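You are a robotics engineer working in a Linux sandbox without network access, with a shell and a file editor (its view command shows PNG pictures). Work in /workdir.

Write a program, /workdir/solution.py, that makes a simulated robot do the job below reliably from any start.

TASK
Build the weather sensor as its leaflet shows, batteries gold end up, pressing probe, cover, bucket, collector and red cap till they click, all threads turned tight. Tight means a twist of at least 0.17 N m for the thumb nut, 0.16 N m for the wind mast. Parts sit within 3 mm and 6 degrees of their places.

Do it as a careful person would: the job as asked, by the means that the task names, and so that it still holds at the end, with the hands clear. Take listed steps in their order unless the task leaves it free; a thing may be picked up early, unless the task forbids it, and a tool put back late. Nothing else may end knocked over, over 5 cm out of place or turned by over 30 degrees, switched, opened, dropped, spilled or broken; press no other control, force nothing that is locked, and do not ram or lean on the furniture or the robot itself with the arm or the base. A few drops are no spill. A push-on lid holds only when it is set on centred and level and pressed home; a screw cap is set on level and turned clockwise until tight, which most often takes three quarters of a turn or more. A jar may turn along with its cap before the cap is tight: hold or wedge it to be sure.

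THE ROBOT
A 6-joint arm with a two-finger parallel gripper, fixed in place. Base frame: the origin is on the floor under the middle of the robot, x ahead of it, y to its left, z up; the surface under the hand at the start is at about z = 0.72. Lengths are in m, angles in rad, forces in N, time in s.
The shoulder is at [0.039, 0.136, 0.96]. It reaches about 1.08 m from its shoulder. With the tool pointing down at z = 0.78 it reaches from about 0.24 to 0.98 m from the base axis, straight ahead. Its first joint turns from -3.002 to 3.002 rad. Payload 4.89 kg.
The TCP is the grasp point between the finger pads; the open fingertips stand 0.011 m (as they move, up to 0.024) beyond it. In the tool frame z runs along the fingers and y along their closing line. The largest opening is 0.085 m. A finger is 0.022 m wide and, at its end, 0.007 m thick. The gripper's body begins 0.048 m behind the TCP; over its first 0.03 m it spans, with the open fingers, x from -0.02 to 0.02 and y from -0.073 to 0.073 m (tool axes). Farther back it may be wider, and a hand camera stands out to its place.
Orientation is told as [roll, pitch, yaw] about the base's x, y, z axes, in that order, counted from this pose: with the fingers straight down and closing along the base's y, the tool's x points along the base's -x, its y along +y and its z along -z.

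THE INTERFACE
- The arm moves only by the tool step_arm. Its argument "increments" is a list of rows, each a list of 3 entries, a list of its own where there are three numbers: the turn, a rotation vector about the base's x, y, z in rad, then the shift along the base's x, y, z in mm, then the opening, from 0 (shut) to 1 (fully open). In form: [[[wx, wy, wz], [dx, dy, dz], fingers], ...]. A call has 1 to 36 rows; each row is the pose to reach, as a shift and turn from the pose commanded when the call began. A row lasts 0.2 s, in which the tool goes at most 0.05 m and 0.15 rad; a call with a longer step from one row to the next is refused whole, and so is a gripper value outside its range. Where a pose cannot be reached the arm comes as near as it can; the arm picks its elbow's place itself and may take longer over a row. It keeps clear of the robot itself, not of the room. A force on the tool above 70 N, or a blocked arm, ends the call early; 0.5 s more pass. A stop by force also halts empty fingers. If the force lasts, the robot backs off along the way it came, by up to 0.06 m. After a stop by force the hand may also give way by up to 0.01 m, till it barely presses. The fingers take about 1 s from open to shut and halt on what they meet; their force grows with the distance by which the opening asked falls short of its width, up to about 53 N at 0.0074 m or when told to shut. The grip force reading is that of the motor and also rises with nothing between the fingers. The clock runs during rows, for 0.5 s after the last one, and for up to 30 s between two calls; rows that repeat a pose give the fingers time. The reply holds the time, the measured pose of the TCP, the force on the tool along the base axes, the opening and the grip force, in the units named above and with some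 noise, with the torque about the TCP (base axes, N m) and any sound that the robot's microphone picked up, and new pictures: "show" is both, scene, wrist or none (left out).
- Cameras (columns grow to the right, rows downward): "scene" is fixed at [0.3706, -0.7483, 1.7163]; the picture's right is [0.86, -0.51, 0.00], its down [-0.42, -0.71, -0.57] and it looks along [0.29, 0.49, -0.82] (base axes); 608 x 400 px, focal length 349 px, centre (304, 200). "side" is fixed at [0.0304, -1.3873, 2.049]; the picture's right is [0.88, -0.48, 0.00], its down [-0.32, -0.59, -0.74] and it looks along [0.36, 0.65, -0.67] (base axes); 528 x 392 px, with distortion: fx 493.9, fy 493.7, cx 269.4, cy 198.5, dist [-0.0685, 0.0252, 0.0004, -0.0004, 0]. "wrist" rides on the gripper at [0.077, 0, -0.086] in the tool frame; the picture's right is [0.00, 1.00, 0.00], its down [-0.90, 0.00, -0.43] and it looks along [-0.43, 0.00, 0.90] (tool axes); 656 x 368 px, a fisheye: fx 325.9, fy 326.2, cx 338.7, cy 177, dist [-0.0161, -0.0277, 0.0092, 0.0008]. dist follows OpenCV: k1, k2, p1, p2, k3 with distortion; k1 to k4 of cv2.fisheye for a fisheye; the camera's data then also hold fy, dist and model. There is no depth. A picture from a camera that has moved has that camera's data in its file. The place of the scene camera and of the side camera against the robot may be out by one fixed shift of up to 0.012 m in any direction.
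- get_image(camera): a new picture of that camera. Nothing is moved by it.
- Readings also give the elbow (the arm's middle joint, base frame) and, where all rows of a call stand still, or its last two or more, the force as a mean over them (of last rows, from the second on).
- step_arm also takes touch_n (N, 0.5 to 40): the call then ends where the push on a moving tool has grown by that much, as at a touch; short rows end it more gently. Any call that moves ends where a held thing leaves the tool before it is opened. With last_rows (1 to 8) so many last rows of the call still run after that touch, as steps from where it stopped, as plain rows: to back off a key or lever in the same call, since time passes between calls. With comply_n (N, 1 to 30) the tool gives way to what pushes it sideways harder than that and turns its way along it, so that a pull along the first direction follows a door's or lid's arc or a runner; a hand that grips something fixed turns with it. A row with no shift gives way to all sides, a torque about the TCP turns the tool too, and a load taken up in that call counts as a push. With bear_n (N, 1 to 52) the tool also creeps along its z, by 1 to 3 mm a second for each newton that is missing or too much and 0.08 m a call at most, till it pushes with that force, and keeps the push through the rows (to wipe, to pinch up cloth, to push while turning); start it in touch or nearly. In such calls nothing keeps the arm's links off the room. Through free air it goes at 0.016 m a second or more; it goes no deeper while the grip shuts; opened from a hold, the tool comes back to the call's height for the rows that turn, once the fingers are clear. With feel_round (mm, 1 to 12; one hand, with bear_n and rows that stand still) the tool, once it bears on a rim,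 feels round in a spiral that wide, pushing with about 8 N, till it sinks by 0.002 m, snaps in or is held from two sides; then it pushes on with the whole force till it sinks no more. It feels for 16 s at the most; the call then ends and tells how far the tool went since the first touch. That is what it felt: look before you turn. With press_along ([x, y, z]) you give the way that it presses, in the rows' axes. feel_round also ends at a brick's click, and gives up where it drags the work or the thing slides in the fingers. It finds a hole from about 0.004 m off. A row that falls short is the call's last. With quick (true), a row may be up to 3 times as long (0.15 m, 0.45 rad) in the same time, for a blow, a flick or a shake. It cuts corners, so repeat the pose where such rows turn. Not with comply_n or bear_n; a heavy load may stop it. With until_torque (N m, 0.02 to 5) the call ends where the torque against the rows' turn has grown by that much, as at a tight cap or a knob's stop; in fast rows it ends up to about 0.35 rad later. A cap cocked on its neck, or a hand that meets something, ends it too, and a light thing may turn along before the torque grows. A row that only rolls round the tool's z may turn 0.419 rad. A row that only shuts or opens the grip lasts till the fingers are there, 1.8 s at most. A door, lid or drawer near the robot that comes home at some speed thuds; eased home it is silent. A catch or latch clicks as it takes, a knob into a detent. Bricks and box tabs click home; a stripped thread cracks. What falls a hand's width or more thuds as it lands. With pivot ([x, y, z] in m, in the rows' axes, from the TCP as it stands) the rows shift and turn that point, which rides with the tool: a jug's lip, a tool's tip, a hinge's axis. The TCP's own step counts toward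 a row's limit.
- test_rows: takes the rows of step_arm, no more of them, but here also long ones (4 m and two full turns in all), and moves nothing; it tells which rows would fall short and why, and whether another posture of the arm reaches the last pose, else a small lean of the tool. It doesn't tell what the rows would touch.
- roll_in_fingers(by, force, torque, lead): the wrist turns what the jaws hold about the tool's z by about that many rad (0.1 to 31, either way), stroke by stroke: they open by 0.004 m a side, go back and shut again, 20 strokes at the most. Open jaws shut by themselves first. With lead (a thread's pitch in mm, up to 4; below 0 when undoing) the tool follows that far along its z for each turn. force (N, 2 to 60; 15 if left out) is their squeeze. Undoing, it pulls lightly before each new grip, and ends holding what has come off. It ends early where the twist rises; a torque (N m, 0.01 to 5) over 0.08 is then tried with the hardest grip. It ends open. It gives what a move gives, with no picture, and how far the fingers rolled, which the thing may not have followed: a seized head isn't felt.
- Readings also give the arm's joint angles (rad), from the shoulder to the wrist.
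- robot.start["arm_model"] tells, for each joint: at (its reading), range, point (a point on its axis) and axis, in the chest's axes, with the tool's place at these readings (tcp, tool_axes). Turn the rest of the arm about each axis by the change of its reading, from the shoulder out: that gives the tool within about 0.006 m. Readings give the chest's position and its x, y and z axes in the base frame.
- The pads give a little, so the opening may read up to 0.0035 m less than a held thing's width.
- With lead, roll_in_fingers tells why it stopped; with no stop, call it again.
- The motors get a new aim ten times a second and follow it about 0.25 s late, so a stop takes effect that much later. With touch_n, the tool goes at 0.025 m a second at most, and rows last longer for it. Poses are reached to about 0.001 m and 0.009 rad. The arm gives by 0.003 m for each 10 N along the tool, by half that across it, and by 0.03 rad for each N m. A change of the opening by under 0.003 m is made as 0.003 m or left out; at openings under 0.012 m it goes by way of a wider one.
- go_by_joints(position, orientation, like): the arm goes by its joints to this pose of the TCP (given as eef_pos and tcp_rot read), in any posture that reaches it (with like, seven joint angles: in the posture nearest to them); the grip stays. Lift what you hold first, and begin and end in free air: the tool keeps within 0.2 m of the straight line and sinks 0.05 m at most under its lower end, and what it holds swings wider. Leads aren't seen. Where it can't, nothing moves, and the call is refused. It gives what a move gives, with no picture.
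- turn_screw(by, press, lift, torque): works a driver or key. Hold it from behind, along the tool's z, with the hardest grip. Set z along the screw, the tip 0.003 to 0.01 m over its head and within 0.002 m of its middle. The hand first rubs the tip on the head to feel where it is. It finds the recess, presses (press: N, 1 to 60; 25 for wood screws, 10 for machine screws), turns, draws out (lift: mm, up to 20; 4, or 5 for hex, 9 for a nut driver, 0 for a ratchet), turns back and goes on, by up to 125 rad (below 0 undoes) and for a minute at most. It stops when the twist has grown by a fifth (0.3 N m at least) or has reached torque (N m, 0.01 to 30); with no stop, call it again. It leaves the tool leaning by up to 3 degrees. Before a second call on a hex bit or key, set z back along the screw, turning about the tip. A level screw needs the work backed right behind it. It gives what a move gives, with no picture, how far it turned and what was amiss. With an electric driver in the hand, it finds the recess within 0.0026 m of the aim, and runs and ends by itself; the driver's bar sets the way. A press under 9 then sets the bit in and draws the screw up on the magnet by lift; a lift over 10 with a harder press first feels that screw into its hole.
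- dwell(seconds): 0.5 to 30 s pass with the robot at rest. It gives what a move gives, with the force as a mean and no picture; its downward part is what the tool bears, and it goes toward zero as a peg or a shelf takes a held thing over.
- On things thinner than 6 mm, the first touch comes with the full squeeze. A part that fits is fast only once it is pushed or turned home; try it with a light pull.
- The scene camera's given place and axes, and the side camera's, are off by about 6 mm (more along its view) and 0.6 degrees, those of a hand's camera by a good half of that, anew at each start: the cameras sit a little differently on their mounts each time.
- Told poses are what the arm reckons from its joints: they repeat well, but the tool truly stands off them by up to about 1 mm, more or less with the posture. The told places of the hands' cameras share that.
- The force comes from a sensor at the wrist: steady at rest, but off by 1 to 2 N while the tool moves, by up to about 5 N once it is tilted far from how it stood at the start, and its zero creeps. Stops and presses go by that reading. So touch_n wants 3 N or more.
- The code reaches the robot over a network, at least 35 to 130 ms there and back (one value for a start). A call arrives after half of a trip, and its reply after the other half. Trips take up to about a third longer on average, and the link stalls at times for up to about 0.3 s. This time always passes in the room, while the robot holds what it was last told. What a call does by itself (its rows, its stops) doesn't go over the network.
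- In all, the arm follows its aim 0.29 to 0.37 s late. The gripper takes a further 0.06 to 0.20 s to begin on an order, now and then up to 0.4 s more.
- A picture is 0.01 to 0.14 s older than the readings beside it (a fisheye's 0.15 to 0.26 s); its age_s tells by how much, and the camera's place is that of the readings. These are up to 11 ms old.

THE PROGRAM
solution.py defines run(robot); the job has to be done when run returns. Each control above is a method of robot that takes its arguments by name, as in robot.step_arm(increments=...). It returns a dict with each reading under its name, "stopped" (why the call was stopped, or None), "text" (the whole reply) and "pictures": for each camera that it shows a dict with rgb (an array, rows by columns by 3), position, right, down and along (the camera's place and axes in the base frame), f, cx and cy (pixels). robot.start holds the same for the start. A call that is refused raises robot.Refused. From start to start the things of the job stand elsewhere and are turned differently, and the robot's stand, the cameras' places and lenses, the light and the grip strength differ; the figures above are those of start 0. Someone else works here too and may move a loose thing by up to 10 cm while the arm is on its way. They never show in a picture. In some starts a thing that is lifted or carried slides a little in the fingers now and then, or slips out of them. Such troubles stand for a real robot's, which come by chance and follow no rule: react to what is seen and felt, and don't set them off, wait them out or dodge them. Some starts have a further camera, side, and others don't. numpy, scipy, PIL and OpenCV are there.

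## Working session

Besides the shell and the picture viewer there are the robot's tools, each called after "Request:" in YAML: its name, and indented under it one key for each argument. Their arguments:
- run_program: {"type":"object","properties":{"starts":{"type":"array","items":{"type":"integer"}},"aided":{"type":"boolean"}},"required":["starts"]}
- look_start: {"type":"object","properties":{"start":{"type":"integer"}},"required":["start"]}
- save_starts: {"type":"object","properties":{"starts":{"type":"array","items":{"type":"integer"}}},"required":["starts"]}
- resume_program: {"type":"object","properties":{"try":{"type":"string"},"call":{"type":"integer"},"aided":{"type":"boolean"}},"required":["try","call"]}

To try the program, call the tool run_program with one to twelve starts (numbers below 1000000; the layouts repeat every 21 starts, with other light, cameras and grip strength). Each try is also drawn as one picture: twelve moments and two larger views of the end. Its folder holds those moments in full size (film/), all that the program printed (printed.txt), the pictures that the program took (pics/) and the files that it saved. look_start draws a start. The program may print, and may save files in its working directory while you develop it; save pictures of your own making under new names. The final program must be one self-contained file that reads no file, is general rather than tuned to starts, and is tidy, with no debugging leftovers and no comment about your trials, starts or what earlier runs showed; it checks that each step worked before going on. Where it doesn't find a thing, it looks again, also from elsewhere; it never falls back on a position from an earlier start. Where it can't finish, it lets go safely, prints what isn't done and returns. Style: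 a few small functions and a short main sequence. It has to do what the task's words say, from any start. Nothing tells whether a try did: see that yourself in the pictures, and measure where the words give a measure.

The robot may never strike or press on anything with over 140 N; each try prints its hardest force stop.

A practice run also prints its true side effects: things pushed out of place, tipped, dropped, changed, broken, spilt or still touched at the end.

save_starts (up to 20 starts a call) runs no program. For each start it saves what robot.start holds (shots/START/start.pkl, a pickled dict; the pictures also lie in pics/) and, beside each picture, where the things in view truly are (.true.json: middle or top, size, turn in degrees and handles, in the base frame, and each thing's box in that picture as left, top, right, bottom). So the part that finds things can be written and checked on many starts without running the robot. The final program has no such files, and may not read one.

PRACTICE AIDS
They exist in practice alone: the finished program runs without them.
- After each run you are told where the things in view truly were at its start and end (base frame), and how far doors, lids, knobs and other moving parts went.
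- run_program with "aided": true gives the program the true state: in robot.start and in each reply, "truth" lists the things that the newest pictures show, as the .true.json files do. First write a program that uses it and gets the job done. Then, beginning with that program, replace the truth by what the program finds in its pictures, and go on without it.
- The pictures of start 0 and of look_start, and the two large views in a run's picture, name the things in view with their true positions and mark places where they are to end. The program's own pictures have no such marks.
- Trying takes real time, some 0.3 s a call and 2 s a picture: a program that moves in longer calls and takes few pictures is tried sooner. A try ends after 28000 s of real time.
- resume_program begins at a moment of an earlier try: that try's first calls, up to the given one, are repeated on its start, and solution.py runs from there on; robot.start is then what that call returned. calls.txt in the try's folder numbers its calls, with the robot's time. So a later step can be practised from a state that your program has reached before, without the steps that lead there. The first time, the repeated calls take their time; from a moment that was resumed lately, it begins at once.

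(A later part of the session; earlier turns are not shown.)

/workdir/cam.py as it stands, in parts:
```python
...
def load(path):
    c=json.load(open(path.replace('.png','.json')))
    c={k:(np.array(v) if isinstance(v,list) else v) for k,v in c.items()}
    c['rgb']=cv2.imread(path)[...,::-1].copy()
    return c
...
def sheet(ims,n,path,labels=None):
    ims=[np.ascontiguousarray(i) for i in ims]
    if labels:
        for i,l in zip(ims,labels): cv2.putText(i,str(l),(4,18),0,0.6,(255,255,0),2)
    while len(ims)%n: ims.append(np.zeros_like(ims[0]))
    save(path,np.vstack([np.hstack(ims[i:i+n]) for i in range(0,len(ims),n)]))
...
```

View /workdir/start0/pics/000_scene.png

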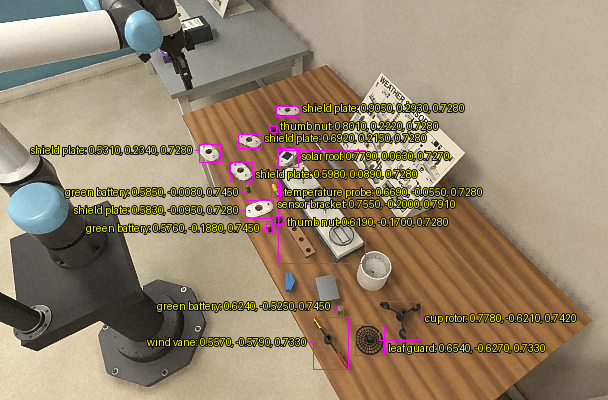

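```bash
cd /workdir && ls v runs/003_start0/pics | head -100; cat runs/006_start0/printed.txt | cut -c1-330 | tail -50; python -c "
import pickle
s=pickle.load(open('shots/0/start.pkl','rb'))
print(s.keys()); print(s['arm_model']); print(s['text'])
for k,p in s['pictures'].items(): print(k,{a:b for a,b in p.items() if a!='rgb'})
"
```

```text
runs/003_start0/pics:
000_scene.json
000_scene.png
000_side.json
000_side.png
000_wrist.json
000_wrist.png
002_wrist.json
002_wrist.png
004_wrist.json
004_wrist.png
005_wrist.json
005_wrist.png
006_wrist.json
006_wrist.png
008_wrist.json
008_wrist.png
009_wrist.json
009_wrist.png
010_wrist.json
010_wrist.png
012_wrist.json
012_wrist.png
013_wrist.json
013_wrist.png
014_scene.json
014_scene.png
014_wrist.json
014_wrist.png
015_wrist.json
015_wrist.png
016_wrist.json
016_wrist.png
018_wrist.json
018_wrist.png
019_wrist.json
019_wrist.png
020_wrist.json
020_wrist.png
022_wrist.json
022_wrist.png
023_wrist.json
023_wrist.png
024_wrist.json
024_wrist.png
026_wrist.json
026_wrist.png
027_wrist.json
027_wrist.png

v:
a.png
b.png
c.png
scenes0.png
scenes1.png
dwell [0.7602, 0.35, 0.7397] [0.004, 0.0, 0.002] None [0.2, 0.4, 0.0] [-0.08, 0.04, -0.01] 0.0563 0.1 51.7 []
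still [0.7602, 0.35, 0.7397] [0.004, 0.0, 0.002] None [0.0, 0.5, 0.2] [-0.09, 0.01, -0.01] 0.0563 0.1 53.1 []
up10 [0.76, 0.3499, 0.7494] [0.004, 0.0, 0.002] None [0.2, 0.2, -0.2] [-0.04, 0.05, -0.02] 0.0563 0.0 54.4 []
open0.3 [0.76  0.35  0.755] [0.7602, 0.3501, 0.7555] [0.004, 0.0, 0.002] None [0.5, -0.5, -0.7] 0.0252 0.1 56.6 []
touch [0.76  0.35  0.715] [0.7601, 0.35, 0.7439] [0.002, 0.0, 0.002] stopped in row 8: the force on the tool changed by as much as was asked; the commanded pose now lies on the row's line, as far along as the tool got [0.1, 0.1, 0.5] 0.0252 0.1 58.9 ["stopped in row 8: the force on the tool changed by as much as was asked; the c
dwell [0.7601, 0.35, 0.7439] [0.004, 0.0, 0.002] None [0.0, -0.1, 0.3] [-0.01, 0.0, -0.01] 0.0252 0.1 60.0 []
still [0.7601, 0.35, 0.7439] [0.004, 0.0, 0.002] None [-0.3, 0.0, 0.0] [-0.03, -0.03, -0.01] 0.0252 0.1 61.3 []
up10 [0.76, 0.3502, 0.7539] [0.004, 0.0, 0.002] None [0.2, -0.4, -0.5] [0.06, 0.02, -0.02] 0.0252 0.0 62.7 []
open0.0 [0.76  0.35  0.755] [0.7601, 0.3501, 0.7548] [0.004, 0.0, 0.002] None [-0.5, -0.1, -0.4] 0.0 38.3 64.8 []
touch [0.76  0.35  0.715] [0.7599, 0.3501, 0.744] [0.004, 0.0, 0.002] stopped in row 8: the force on the tool changed by as much as was asked; the commanded pose now lies on the row's line, as far along as the tool got [0.6, 0.2, 0.3] 0.0 38.3 67.1 ["stopped in row 8: the force on the tool changed by as much as was asked; the co
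dwell [0.7599, 0.3501, 0.744] [0.004, 0.0, 0.002] None [0.2, 0.0, 0.5] [-0.01, 0.06, 0.0] 0.0 38.2 68.2 []
still [0.7599, 0.3501, 0.744] [0.004, 0.0, 0.002] None [0.3, -0.1, 0.5] [0.01, 0.05, 0.0] 0.0 38.5 69.6 []
up10 [0.7595, 0.35, 0.7536] [0.004, 0.0, 0.002] None [0.2, -0.3, -0.5] [0.02, 0.04, -0.01] 0.0 37.7 70.9 []
t: 70.9
eef_pos: [0.7595, 0.35, 0.7536]
tcp_rot: [0.004, 0.0, 0.002]
wrist_force: [0.2, -0.3, -0.5]
mean force: [0.12, -0.24, -0.03]
wrist_torque: [0.02, 0.04, -0.01]
opening: 0.0
grip_force: 37.7
joint angles: [0.291, 0.939, 0.0, 1.215, 2.155, 1.567, 0.29]
elbow: [0.387, 0.1051, 1.2109]
joints allow a turn about the tool's z of: [2.618, -3.316]
chest position: [-0.0001, 0.0001, 0.96]
chest axes: [[1.0, 0.0, 0.0], [0.0, 1.0, 0.0], [0.0, 0.0, 1.0]]
small [0.7598 0.35   0.7536] [0.7595, 0.35, 0.7536] [0.004, 0.0, 0.002] None [0.3, -0.7, -0.2] 0.0 38.2 72.2 []
small [0.7601 0.35   0.7536] [0.7605, 0.3494, 0.7534] [0.004, 0.0, 0.002] None [-0.1, -0.4, -0.4] 0.0 38.7 73.6 []
small [0.7604 0.35   0.7536] [0.761, 0.3502, 0.7535] [0.004, 0.0, 0.002] None [0.1, -0.1, 0.2] 0.0 38.2 74.9 []
small [0.7601 0.35   0.7536] [0.7611, 0.3502, 0.7536] [0.004, 0.0, 0.002] None [0.2, -0.1, 0.4] 0.0 38.2 76.3 []
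small [0.7598 0.35   0.7536] [0.7611, 0.3502, 0.7536] [0.004, 0.0, 0.002] None [0.0, -0.2, -0.1] 0.0 38.7 77.7 []
small [0.7608 0.35   0.7536] [0.761, 0.3502, 0.7536] [0.004, 0.0, 0.002] None [0.0, -0.3, 0.2] 0.0 38.1 79.0 []
bear [0.7616, 0.3501, 0.744] [0.004, 0.0, 0.002] None [-2.8, -0.6, 8.5] [-0.05, 0.05, 0.0] 0.0 38.0 80.2 []
t: 80.2
eef_pos: [0.7616, 0.3501, 0.744]
tcp_rot: [0.004, 0.0, 0.002]
wrist_force: [-2.8, -0.6, 8.5]
wrist_torque: [-0.05, 0.05, 0.0]
opening: 0.0
grip_force: 38.0
joint angles: [0.29, 0.956, 0.0, 1.208, 2.166, 1.567, 0.288]
elbow: [0.3909, 0.1059, 1.205]
joints allow a turn about the tool's z of: [2.618, -3.316]
chest position: [-0.0003, -0.0, 0.96]
chest axes: [[1.0, 0.0, 0.0003], [0.0, 1.0, 0.0001], [-0.0003, -0.0001, 1.0]]
bear [0.7616, 0.3501, 0.744] [0.004, 0.0, 0.002] None [-2.1, -1.0, 8.0] [-0.01, 0.1, 0.01] 0.0 38.3 83.0 []
bear [0.7616, 0.3501, 0.7439] [0.004, -0.002, 0.002] None [-9.3, -3.7, 30.1] [-0.04, 0.29, -0.02] 0.0 38.0 85.7 []
still [0.7616, 0.3501, 0.7439] [0.004, -0.002, 0.002] None [-8.9, -3.0, 29.7] [-0.13, 0.36, -0.01] 0.0 37.7 87.1 []
up20 [0.7615, 0.35, 0.7482] [0.004, 0.0, 0.002] None [0.0, -0.5, -0.1] [0.05, 0.0, -0.03] 0.0 38.3 88.4 []
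{'stopped': None, 'text': 'would fall short: row 1 (row 1: joint 3 at its end (1 is at the shoulder); short by 0.243 m and 0.0 rad; no clear posture reaches the last pose from here)', 'would fall short': 'row 1 (row 1: joint 3 at its end (1 is at the shoulder); short by 0.243 m and 0.0 rad; no clear posture reaches the last pose
dict_keys(['stopped', 'text', 't', 'eef_pos', 'tcp_rot', 'wrist_force', 'wrist_torque', 'opening', 'grip_force', 'joint angles', 'elbow', 'chest position', 'chest axes', 'pictures', 'arm_model'])
{'at': [0.15097, 0.00087, 0.0, 1.73608, 1.73713, 1.5708, 0.15167], 'range': [[-2.96706, 2.96706], [-1.65806, 1.95477], [0.0, 0.0], [0.03491, 2.86234], [-1.15192, 4.76475], [-2.96706, 2.96706], [-3.05433, 3.05433]], 'point': [[0.06, 0.0, 0.0], [0.0392, 0.1364, 0.0], [0.0392, 0.1364, 0.0], [0.0593, 0.007, 0.425], [0.4415, 0.0651, 0.3602], [0.4224, 0.1907, 0.3602], [0.5213, 0.2057, 0.2602]], 'axis': [[0.0, 0.0, 1.0], [-0.1504, 0.9886, 0.0], [0.0, 0.0, 0.0], [-0.1504, 0.9886, 0.0], [0.1504, -0.9886, 0.0], [-0.9886, -0.1504, -0.0003], [0.0003, 0.0, -1.0]], 'slides': [False, False, False, False, False, False, False], 'tcp': [0.5213, 0.2057, 0.1182], 'tool_axes': [[-1.0, 0.0006, -0.0003], [0.0006, 1.0, 0.0], [0.0003, 0.0, -1.0]]}
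t: 0.0
eef_pos: [0.5214, 0.2055, 1.0781]
tcp_rot: [0.0, 0.0, -0.002]
wrist_force: [0.0, 0.0, 0.0]
wrist_torque: [0.0, 0.0, 0.0]
opening: 0.0853
grip_force: 0.0
joint angles: [0.152, 0.0, 0.0, 1.737, 1.737, 1.571, 0.152]
elbow: [0.0589, 0.007, 1.3851]
chest position: [-0.0001, 0.0001, 0.96]
chest axes: [[1.0, -0.0004, 0.0], [0.0004, 1.0, 0.0], [0.0, 0.0, 1.0]]
scene {'position': array([ 0.3706, -0.7483,  1.7163]), 'right': array([ 0.8621, -0.5068,  0.    ]), 'down': array([-0.4168, -0.709 , -0.5688]), 'along': array([ 0.2883,  0.4903, -0.8225]), 'f': 348.9, 'cx': 304.0, 'cy': 200.0, 'age_s': 0.09}
wrist {'position': array([0.4453, 0.2056, 1.1642]), 'right': array([ 1.1e-03,  1.0e+00, -7.0e-04]), 'down': array([ 9.034e-01, -6.000e-04,  4.289e-01]), 'along': array([ 0.4289, -0.0011, -0.9034]), 'f': 325.9, 'cx': 338.7, 'cy': 177.0, 'fy': 326.2, 'dist': array([-0.0161, -0.0277,  0.0092,  0.0008]), 'model': 'fisheye', 'age_s': 0.221}
side {'position': array([ 0.0304, -1.3873,  2.049 ]), 'right': array([ 0.8767, -0.481 ,  0.    ]), 'down': array([-0.3217, -0.5865, -0.7433]), 'along': array([ 0.3575,  0.6517, -0.669 ]), 'f': 493.9, 'cx': 269.4, 'cy': 198.5, 'fy': 493.7, 'dist': array([-0.0685,  0.0252,  0.0004, -0.0004,  0.    ]), 'model': 'radial', 'age_s': 0.079}
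```

```bash
cd /workdir && python -c "
import cam as K,glob,cv2,numpy as np
F=sorted(glob.glob('runs/003_start0/pics/*_wrist.png'))
ims=[cv2.resize(K.load(f)['rgb'][::-1,::-1],None,fx=.6,fy=.6,interpolation=cv2.INTER_AREA) for f in F]
K.sheet(ims,4,'v/a.png',[f[-13:-10] for f in F])
"
```

```text
(no output)
```

View /workdir/v/a.png

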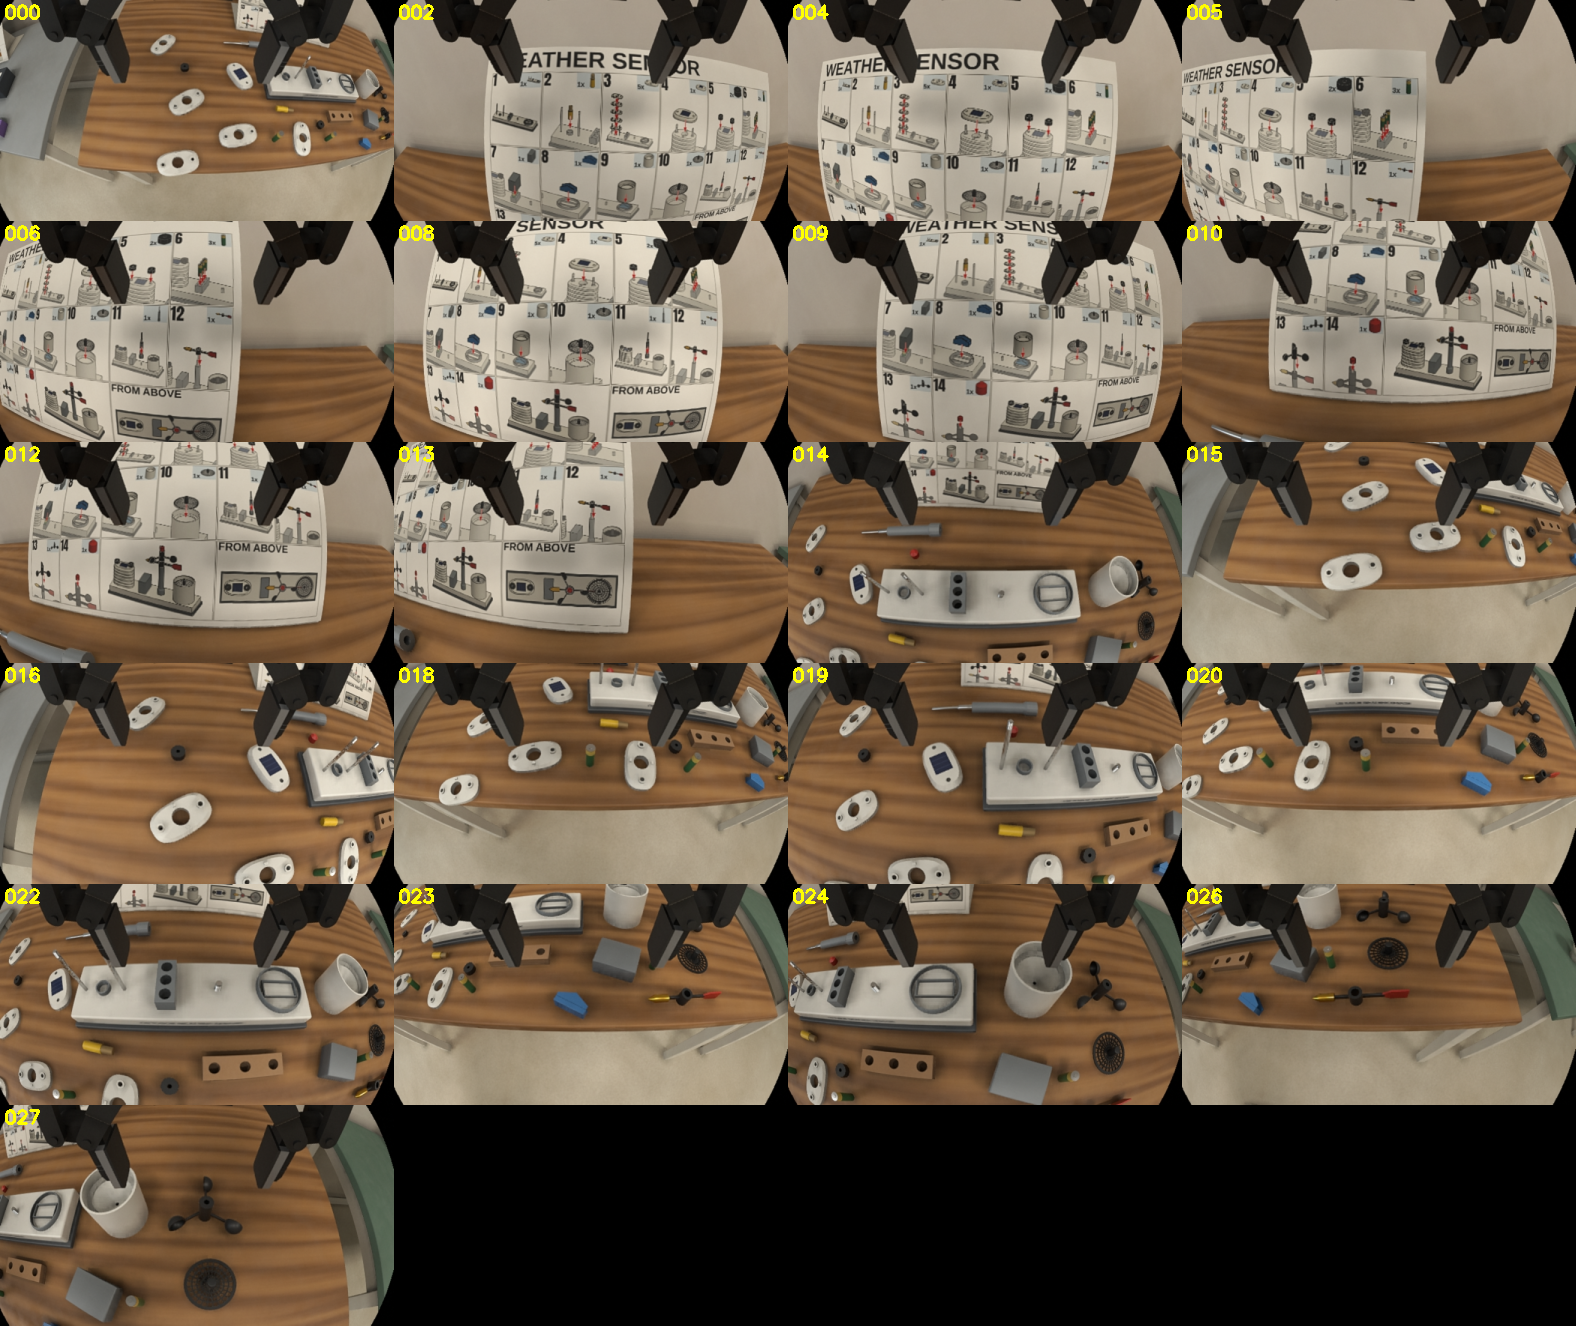

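View /workdir/v/scenes0.png

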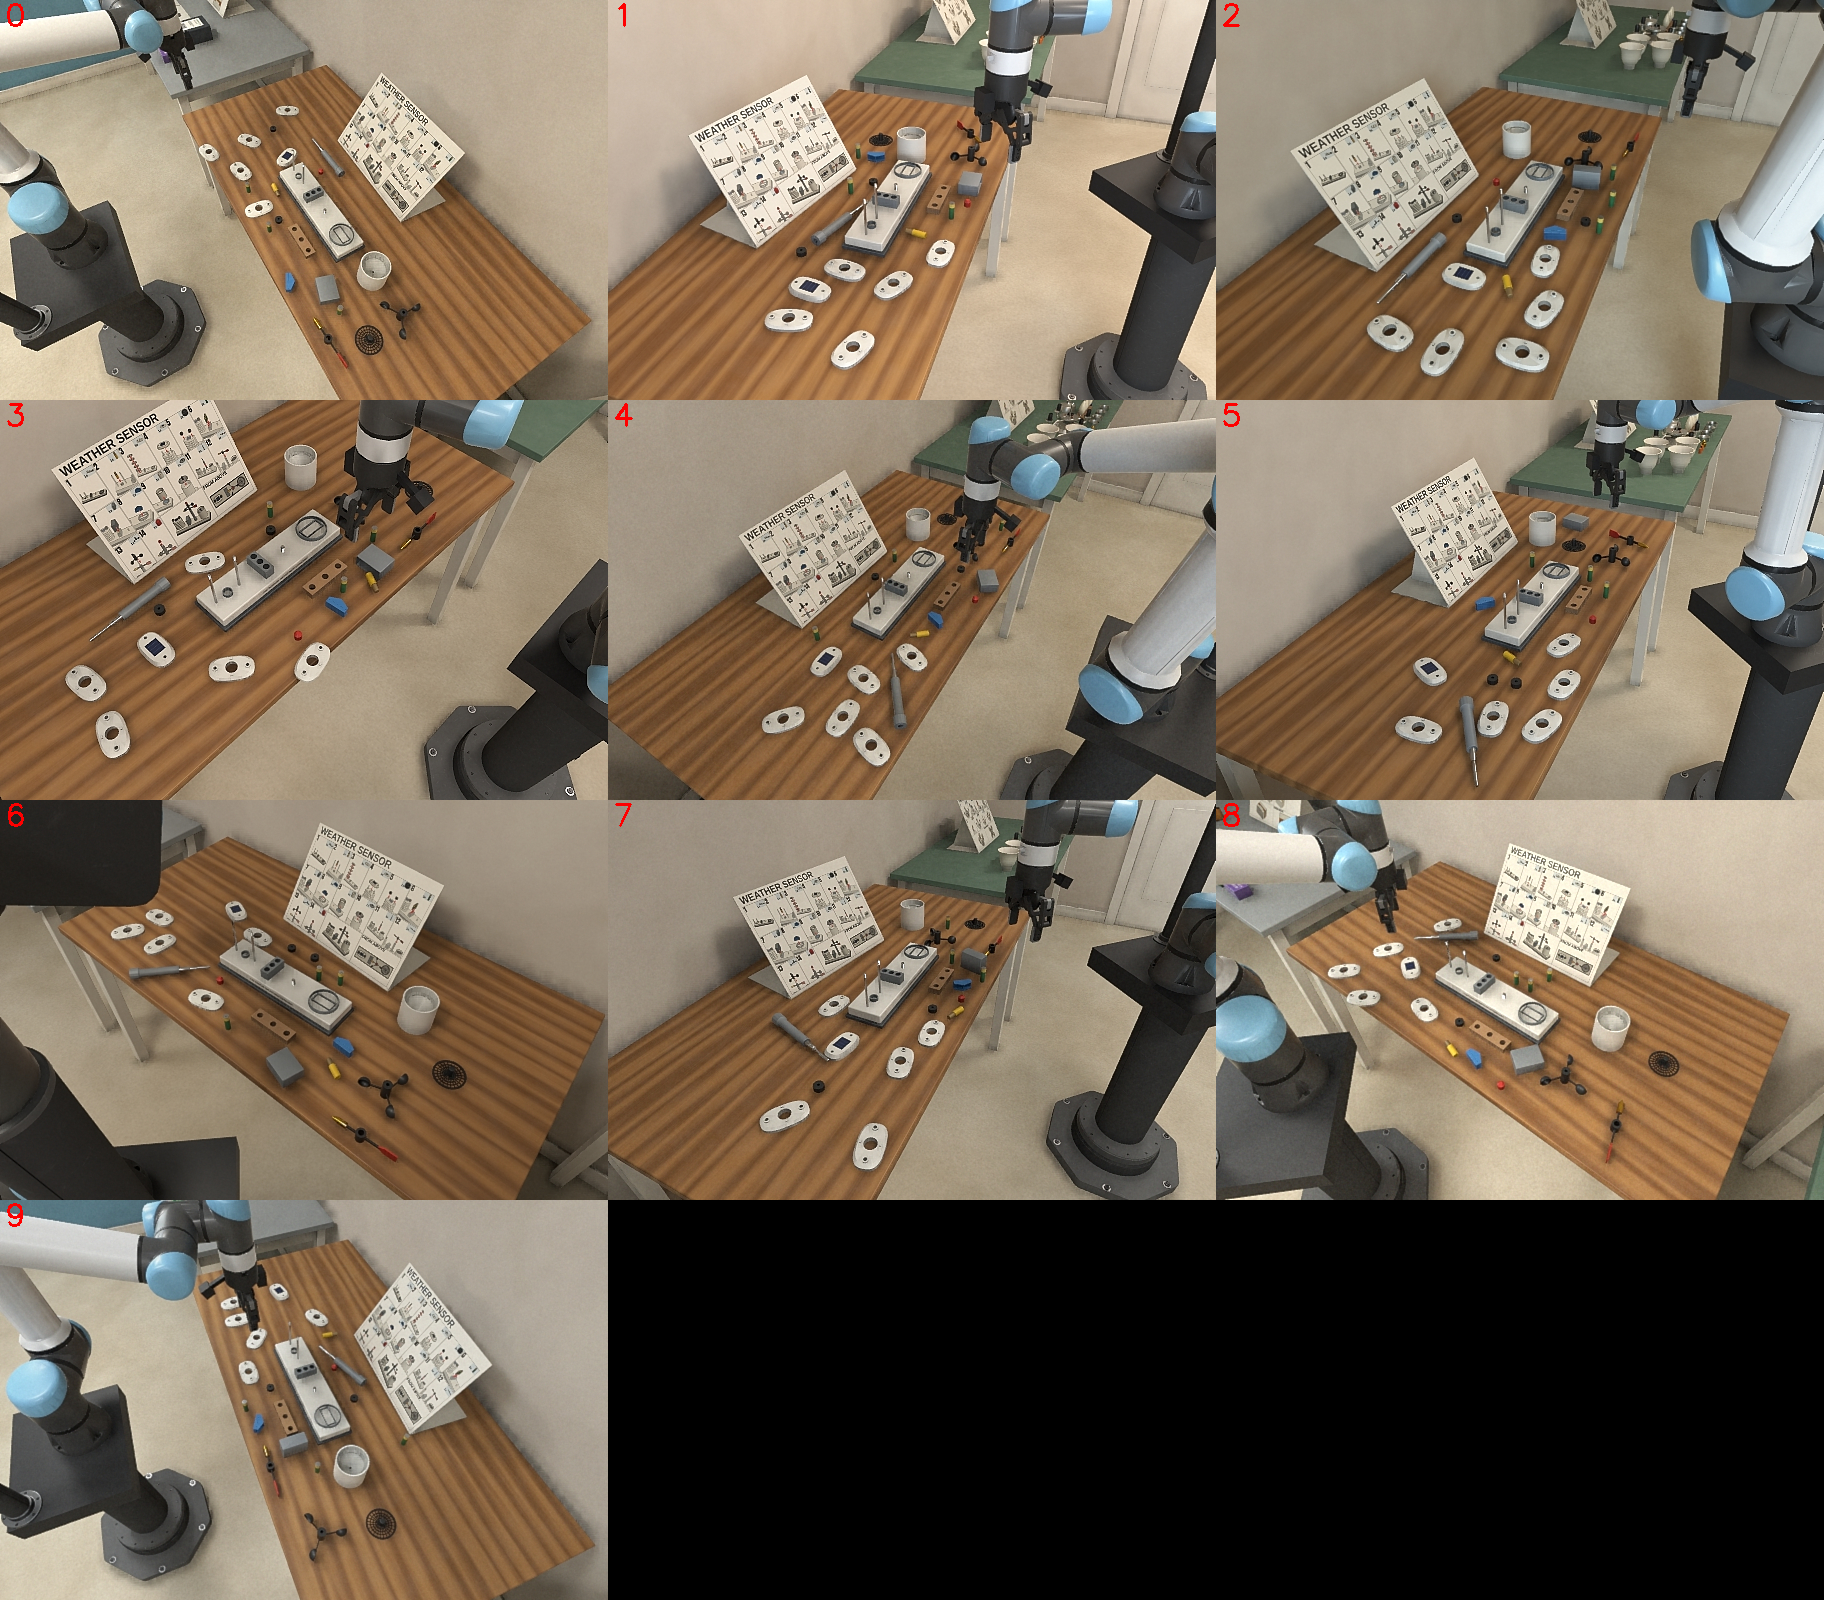

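```bash
cd /workdir && python -c "
import json,glob,numpy as np
import matplotlib
" 2>&1; cat shots/12/pics/000_scene.true.json | head -c 1500; echo; python - <<'E'
import json,glob,numpy as np
for s in list(range(20)):
    T={}
    for f in glob.glob(f'/workdir/shots/{s}/pics/*.true.json'):
        d=json.load(open(f))
        d=d if isinstance(d,list) else d.get('things',d)
        for t in d:
            p=t.get('middle') or t.get('top'); T[(t['name'],round(p[0],3),round(p[1],3))]=t
    far=[(k[0][:12],round(float(np.hypot(k[1]-.06,k[2])),3)) for k in T if np.hypot(k[1]-.06,k[2])>.91]
    print(s,len(T),far)
E
```

```text
Traceback (most recent call last):
  File "<string>", line 3, in <module>
    import matplotlib
ModuleNotFoundError: No module named 'matplotlib'
{"time_s": 0.0, "things": [{"name": "sensor bracket", "centre": [0.746, -0.322, 0.791], "size": [0.39, 0.11, 0.142], "yaw": -135.0, "tilt": 0, "foot_top_z": [0.72, 0.862], "box": [284, 109, 367, 253]}, {"name": "shield plate", "centre": [0.698, -0.183, 0.728], "size": [0.096, 0.056, 0.015], "yaw": -177.0, "tilt": 0, "foot_top_z": [0.72, 0.735], "box": [256, 167, 283, 196]}, {"name": "shield plate", "centre": [0.813, 0.017, 0.728], "size": [0.096, 0.056, 0.015], "yaw": 174.0, "tilt": 0, "foot_top_z": [0.72, 0.735], "box": [217, 115, 245, 140]}, {"name": "shield plate", "centre": [0.956, 0.127, 0.728], "size": [0.096, 0.056, 0.015], "yaw": -107.0, "tilt": 0, "foot_top_z": [0.72, 0.735], "box": [212, 74, 239, 95]}, {"name": "shield plate", "centre": [0.883, -0.085, 0.728], "size": [0.096, 0.056, 0.015], "yaw": -136.0, "tilt": 0, "foot_top_z": [0.72, 0.735], "box": [262, 111, 284, 137]}, {"name": "shield plate", "centre": [1.117, -0.051, 0.728], "size": [0.096, 0.056, 0.015], "yaw": 94.0, "tilt": 0, "foot_top_z":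 [0.72, 0.735], "box": [285, 63, 315, 80]}, {"name": "solar roof", "centre": [0.972, -0.25, 0.727], "size": [0.096, 0.056, 0.014], "yaw": 40.0, "tilt": 0, "foot_top_z": [0.72, 0.734], "box": [325, 111, 347, 137]}, {"name": "green battery", "centre": [0.913, -0.353, 0.745], "size": [0.014, 0.014, 0.05], "yaw": -91.0, "tilt": 0, "foot_top_z": [0.72, 0.77], "box": [357, 138, 363, 153]}, {"name": "green battery", "centre": [0.603, -0.214, 0.745], "size": [0.014, 0.014, 0.05],Traceback (most recent call last):
  File "<stdin>", line 8, in <module>
TypeError: 'NoneType' object is not subscriptable
```

```bash
cd /workdir && python - <<'E'
import json,glob,numpy as np,pickle
for s in list(range(20))+[21,22,23,40]:
    st=pickle.load(open(f'shots/{s}/start.pkl','rb'))
    T={}
    for f in glob.glob(f'/workdir/shots/{s}/pics/*.true.json'):
        for t in json.load(open(f))['things']:
            p=t['centre']; T[(t['name'],round(p[0],3),round(p[1],3))]=t
    far=[(k[0][-7:],round(float(np.hypot(k[1]-.06,k[2])),3)) for k in T if np.hypot(k[1]-.06,k[2])>.91]
    b=[(k[1],k[2],T[k]['yaw']) for k in T if 'bracket' in k[0]]
    print(s,st['chest position'],st['arm_model']['point'][0],st['eef_pos'],st['tcp_rot'],b,far)
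E
```

```text
0 [-0.0001, 0.0001, 0.96] [0.06, 0.0, 0.0] [0.5214, 0.2055, 1.0781] [0.0, 0.0, -0.002] [(0.755, -0.2, -90.0)] [('p rotor', 0.949)]
1 [-0.0, 0.0001, 0.9601] [0.06, 0.0, 0.0] [0.6103, -0.0394, 1.0655] [0.0, 0.0, 0.0] [(0.675, -0.392, -135.0)] [('d plate', 0.977), ('ar roof', 0.924), ('umb nut', 0.938)]
2 [-0.0, -0.0, 0.96] [0.06, 0.0, 0.0] [0.3224, -0.3264, 1.026] [0.0, 0.0, 0.0] [(0.655, -0.2, -90.0)] []
3 [0.0003, -0.0001, 0.9599] [0.06, 0.0, 0.0] [0.4634, 0.2696, 1.0589] [0.0, 0.0, 0.0] [(0.706, 0.292, -89.0)] [('d plate', 1.039), ('d plate', 0.971), ('umb nut', 0.924)]
4 [0.0, -0.0, 0.9599] [0.06, 0.0, 0.0] [0.5096, -0.0596, 0.9883] [0.0, -0.002, -0.002] [(0.723, -0.07, -90.0)] []
5 [-0.0, -0.0001, 0.96] [0.06, 0.0, 0.0] [0.3206, -0.4167, 0.9928] [0.0, 0.0, -0.002] [(0.522, -0.387, -137.0)] []
6 [-0.0002, 0.0001, 0.96] [0.06, 0.0, 0.0] [0.6013, 0.0102, 1.0368] [0.0, 0.0, 0.0] [(0.608, -0.329, -134.0)] [('ar roof', 0.91)]
7 [0.0001, -0.0001, 0.96] [0.06, 0.0, 0.0] [0.5095, -0.0982, 0.9746] [0.0, 0.002, 0.0] [(0.742, -0.329, -135.0)] [('d plate', 0.922), ('d plate', 1.037), ('umb nut', 0.961)]
8 [-0.0001, 0.0, 0.9598] [0.06, 0.0, 0.0] [0.2998, 0.3219, 0.9913] [0.0, 0.0, 0.002] [(0.534, 0.251, -45.0)] []
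9 [-0.0, 0.0, 0.9598] [0.06, 0.0, 0.0] [0.5603, 0.0088, 1.0368] [0.0, 0.0, 0.0] [(0.705, -0.05, -90.0)] []
10 [0.0, 0.0, 0.9602] [0.06, 0.0, 0.0] [0.4295, -0.0895, 1.064] [0.0, 0.0, -0.002] [(0.697, 0.246, -91.0)] [('d plate', 0.989), ('d plate', 0.98)]
11 [0.0001, 0.0001, 0.9601] [0.06, 0.0, 0.0] [0.2518, -0.468, 1.039] [0.002, 0.002, 0.0] [(0.726, -0.324, 47.0)] [('umb nut', 0.921)]
12 [0.0, -0.0, 0.96] [0.06, 0.0, 0.0] [0.2637, -0.4099, 1.0711] [-0.002, 0.0, 0.0] [(0.746, -0.322, -135.0)] [('d plate', 1.058), ('ar roof', 0.946), ('battery', 0.923), ('e probe', 0.919), ('umb nut', 1.015)]
13 [0.0001, -0.0001, 0.96] [0.06, 0.0, 0.0] [0.5628, -0.1338, 0.9806] [-0.002, -0.002, 0.0] [(0.705, -0.05, -90.0)] [('p rotor', 0.937)]
14 [0.0001, -0.0, 0.9601] [0.06, 0.0, 0.0] [0.3722, 0.3036, 1.0378] [0.0, 0.002, 0.0] [(0.534, 0.18, -45.0)] []
15 [0.0002, -0.0001, 0.9599] [0.06, 0.0, 0.0] [0.2487, -0.547, 0.9769] [0.002, 0.0, -0.002] [(0.68, -0.473, -139.0)] [('d plate', 0.949), ('f guard', 0.953), ('umb nut', 0.987)]
16 [-0.0002, -0.0, 0.9602] [0.06, 0.0, 0.0] [0.3446, -0.5097, 0.9827] [0.0, 0.0, -0.002] [(0.675, -0.392, -135.0)] [('d plate', 0.956), ('umb nut', 0.993)]
17 [-0.0002, -0.0001, 0.96] [0.06, 0.0, 0.0] [0.3182, -0.4594, 1.002] [0.0, 0.0, 0.0] [(0.675, -0.463, -135.0)] [('d plate', 0.922), ('ar roof', 1.001)]
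18 [0.0001, -0.0002, 0.96] [0.06, 0.0, 0.0] [0.5789, -0.0941, 1.043] [0.0, 0.0, 0.002] [(0.707, 0.135, -91.0)] [('d plate', 0.966)]
19 [-0.0001, 0.0001, 0.9601] [0.06, 0.0, 0.0] [0.4171, 0.3395, 1.0648] [0.0, 0.0, 0.0] [(0.534, 0.251, -45.0)] []
21 [0.0001, -0.0001, 0.96] [0.06, 0.0, 0.0] [0.4237, -0.3471, 0.9716] [0.0, 0.0, 0.0] [(0.755, -0.2, -90.0)] [('p rotor', 0.949)]
22 [-0.0001, 0.0001, 0.96] [0.06, 0.0, 0.0] [0.4592, -0.0699, 1.0232] [-0.002, 0.0, 0.002] [(0.675, -0.392, -135.0)] [('d plate', 0.977), ('ar roof', 0.924), ('umb nut', 0.938)]
23 [-0.0001, -0.0, 0.9601] [0.06, 0.0, 0.0] [0.6004, 0.0716, 1.0737] [-0.003, 0.0, 0.004] [(0.655, -0.2, -90.0)] []
40 [0.0, -0.0001, 0.9602] [0.06, 0.0, 0.0] [0.5509, 0.1006, 1.0134] [0.0, 0.0, 0.0] [(0.534, 0.251, -45.0)] []
```

```bash
cd /workdir && python -c "
import pickle
p,M=pickle.load(open('dev/cal0.pkl','rb')); print({k:round(float(v),2) for k,v in p.items()})" && cd dev && time python f2.py
```

```text
{'x': 755.19, 'y': -200.47, 'z': 720.0, 'yaw': -90.03, 'deck': 39.78, 'ch': 4.22, 'fl': 195.1, 'fw': 55.11, 'fh': 14.63, 'f0': 1.69, 'fr': 3.79, 'l': 190.03, 'w': 48.05, 'sr': 11.86, 'sh': 8.14, 'su': -135.06, 'hu': -35.09, 'hl': 12.93, 'hw': 32.85, 'hh': 25.53, 'br': 7.7, 'bp': 20.98, 'rr': 39.18, 'rr2': 36.83, 'rh0': 5.18, 'rh': 8.98, 'ru': 134.78, 'tr': 4.84, 'th': 16.4, 'tu': 36.71, 'oh': 139.84, 'op': 33.97, 'c0': 1.37, 'c1': -0.86, 'c2': -2.58, 'c3': -0.14, 'c4': -0.07, 'c5': -0.15, 'or': 2.97}
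plate: n 815 mad 0.168 x=691.74(0.01) y=215.15(0.01) yaw=-57.08(0.03) a=48.02(0.03) b=28.09(0.02) n=27.77(0.08) h0=6.68(0.06) h1=11.25(0.03) d=4.40(0.06) r=13.22(0.02) h2=14.73(0.04) u=33.92(0.03) hr=3.56(0.02)
roof: n 760 mad 0.13 x=778.80(0.01) y=63.42(0.01) yaw=-153.83(0.03) a=48.14(0.03) b=28.18(0.02) n=27.58(0.09) h0=6.56(0.10) h1=13.67(0.03) d=4.24(0.05) pl=17.78(0.02) pw=14.80(0.02) u=33.98(0.03) hr=3.55(0.02)
batt: n 154 mad 0.182 x=585.30(0.03) y=-7.99(0.03) r=6.75(0.02) h0=35.78(0.07) h1=47.86(0.05)
probe: n 134 mad 0.153 x=671.75(0.06) y=-28.38(0.05) yaw=-96.54(0.16) r=7.61(0.03) h0=34.15(0.07) r2=7.43(0.19) h1=53.10(0.35)
nut: n 188 mad 0.244 x=619.65(0.03) y=-170.34(0.04) r=12.27(0.03) h=15.41(0.07)
bucket: n 264 mad 0.126 x=535.24(0.02) y=-374.17(0.02) yaw=-117.95(0.06) l=25.95(0.03) w=10.51(0.02) h0=15.14(0.05) h1=27.09(0.05)
cover: n 653 mad 0.129 x=600.51(0.02) y=-446.62(0.02) yaw=-108.86(0.03) l=36.65(0.02) w=16.79(0.02) h=56.26(0.04) r=2.09(0.07)
vane: n 655 mad 0.168 x=556.80(0.02) y=-572.30(0.02) yaw=-86.64(0.02) r=10.93(0.02) h=25.26(0.04) hr=6.25(0.03) g0=-34.52(0.08) g1=-52.37(0.38) g2=-68.28(0.23) gr=6.57(0.04) m=12.33(0.03) bw=2.00(0.03) bh=3.39(0.04) t0=42.15(0.09) t1=55.79(0.20) t2=83.56(0.06) tw=1.53(0.02) th=11.70(0.05)
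guard: n 505 mad 0.169 x=653.97(0.03) y=-627.90(0.02) r=38.78(0.02) h0=2.00(0.07)
rotor: n 709 mad 0.261 x=765.93(0.02) y=-621.47(0.02) yaw=-2.32(0.07) r=10.61(0.03) h=43.44(0.05) hr=3.60(0.06) u=49.84(0.03) v=2.66(0.07) m=17.21(0.03) cr=14.69(0.02)
coll: n 803 mad 0.231 x=767.67(0.02) y=-483.98(0.02) r=43.25(0.02) r2=42.72(0.02) h=85.25(0.03)
cap: n 218 mad 0.192 x=850.52(0.04) y=-62.29(0.04) r=8.81(0.03) h0=12.97(0.12) h1=18.25(0.38) r2=3.90(0.55)
mast: n 1394 mad 0.181 x=906.10(0.03) y=-115.91(0.04) yaw=88.88(0.02) pitch=1.79(0.02) r0=14.96(0.02) h0=21.78(0.18) h1=28.58(0.24) r1=10.95(0.01) h2=129.92(0.06) r2=1.30(0.03) h3=157.08(0.29) r3=1.27(0.03) h4=207.37(0.71)
real	0m5.231s
user	0m4.884s
sys	0m0.431s
```

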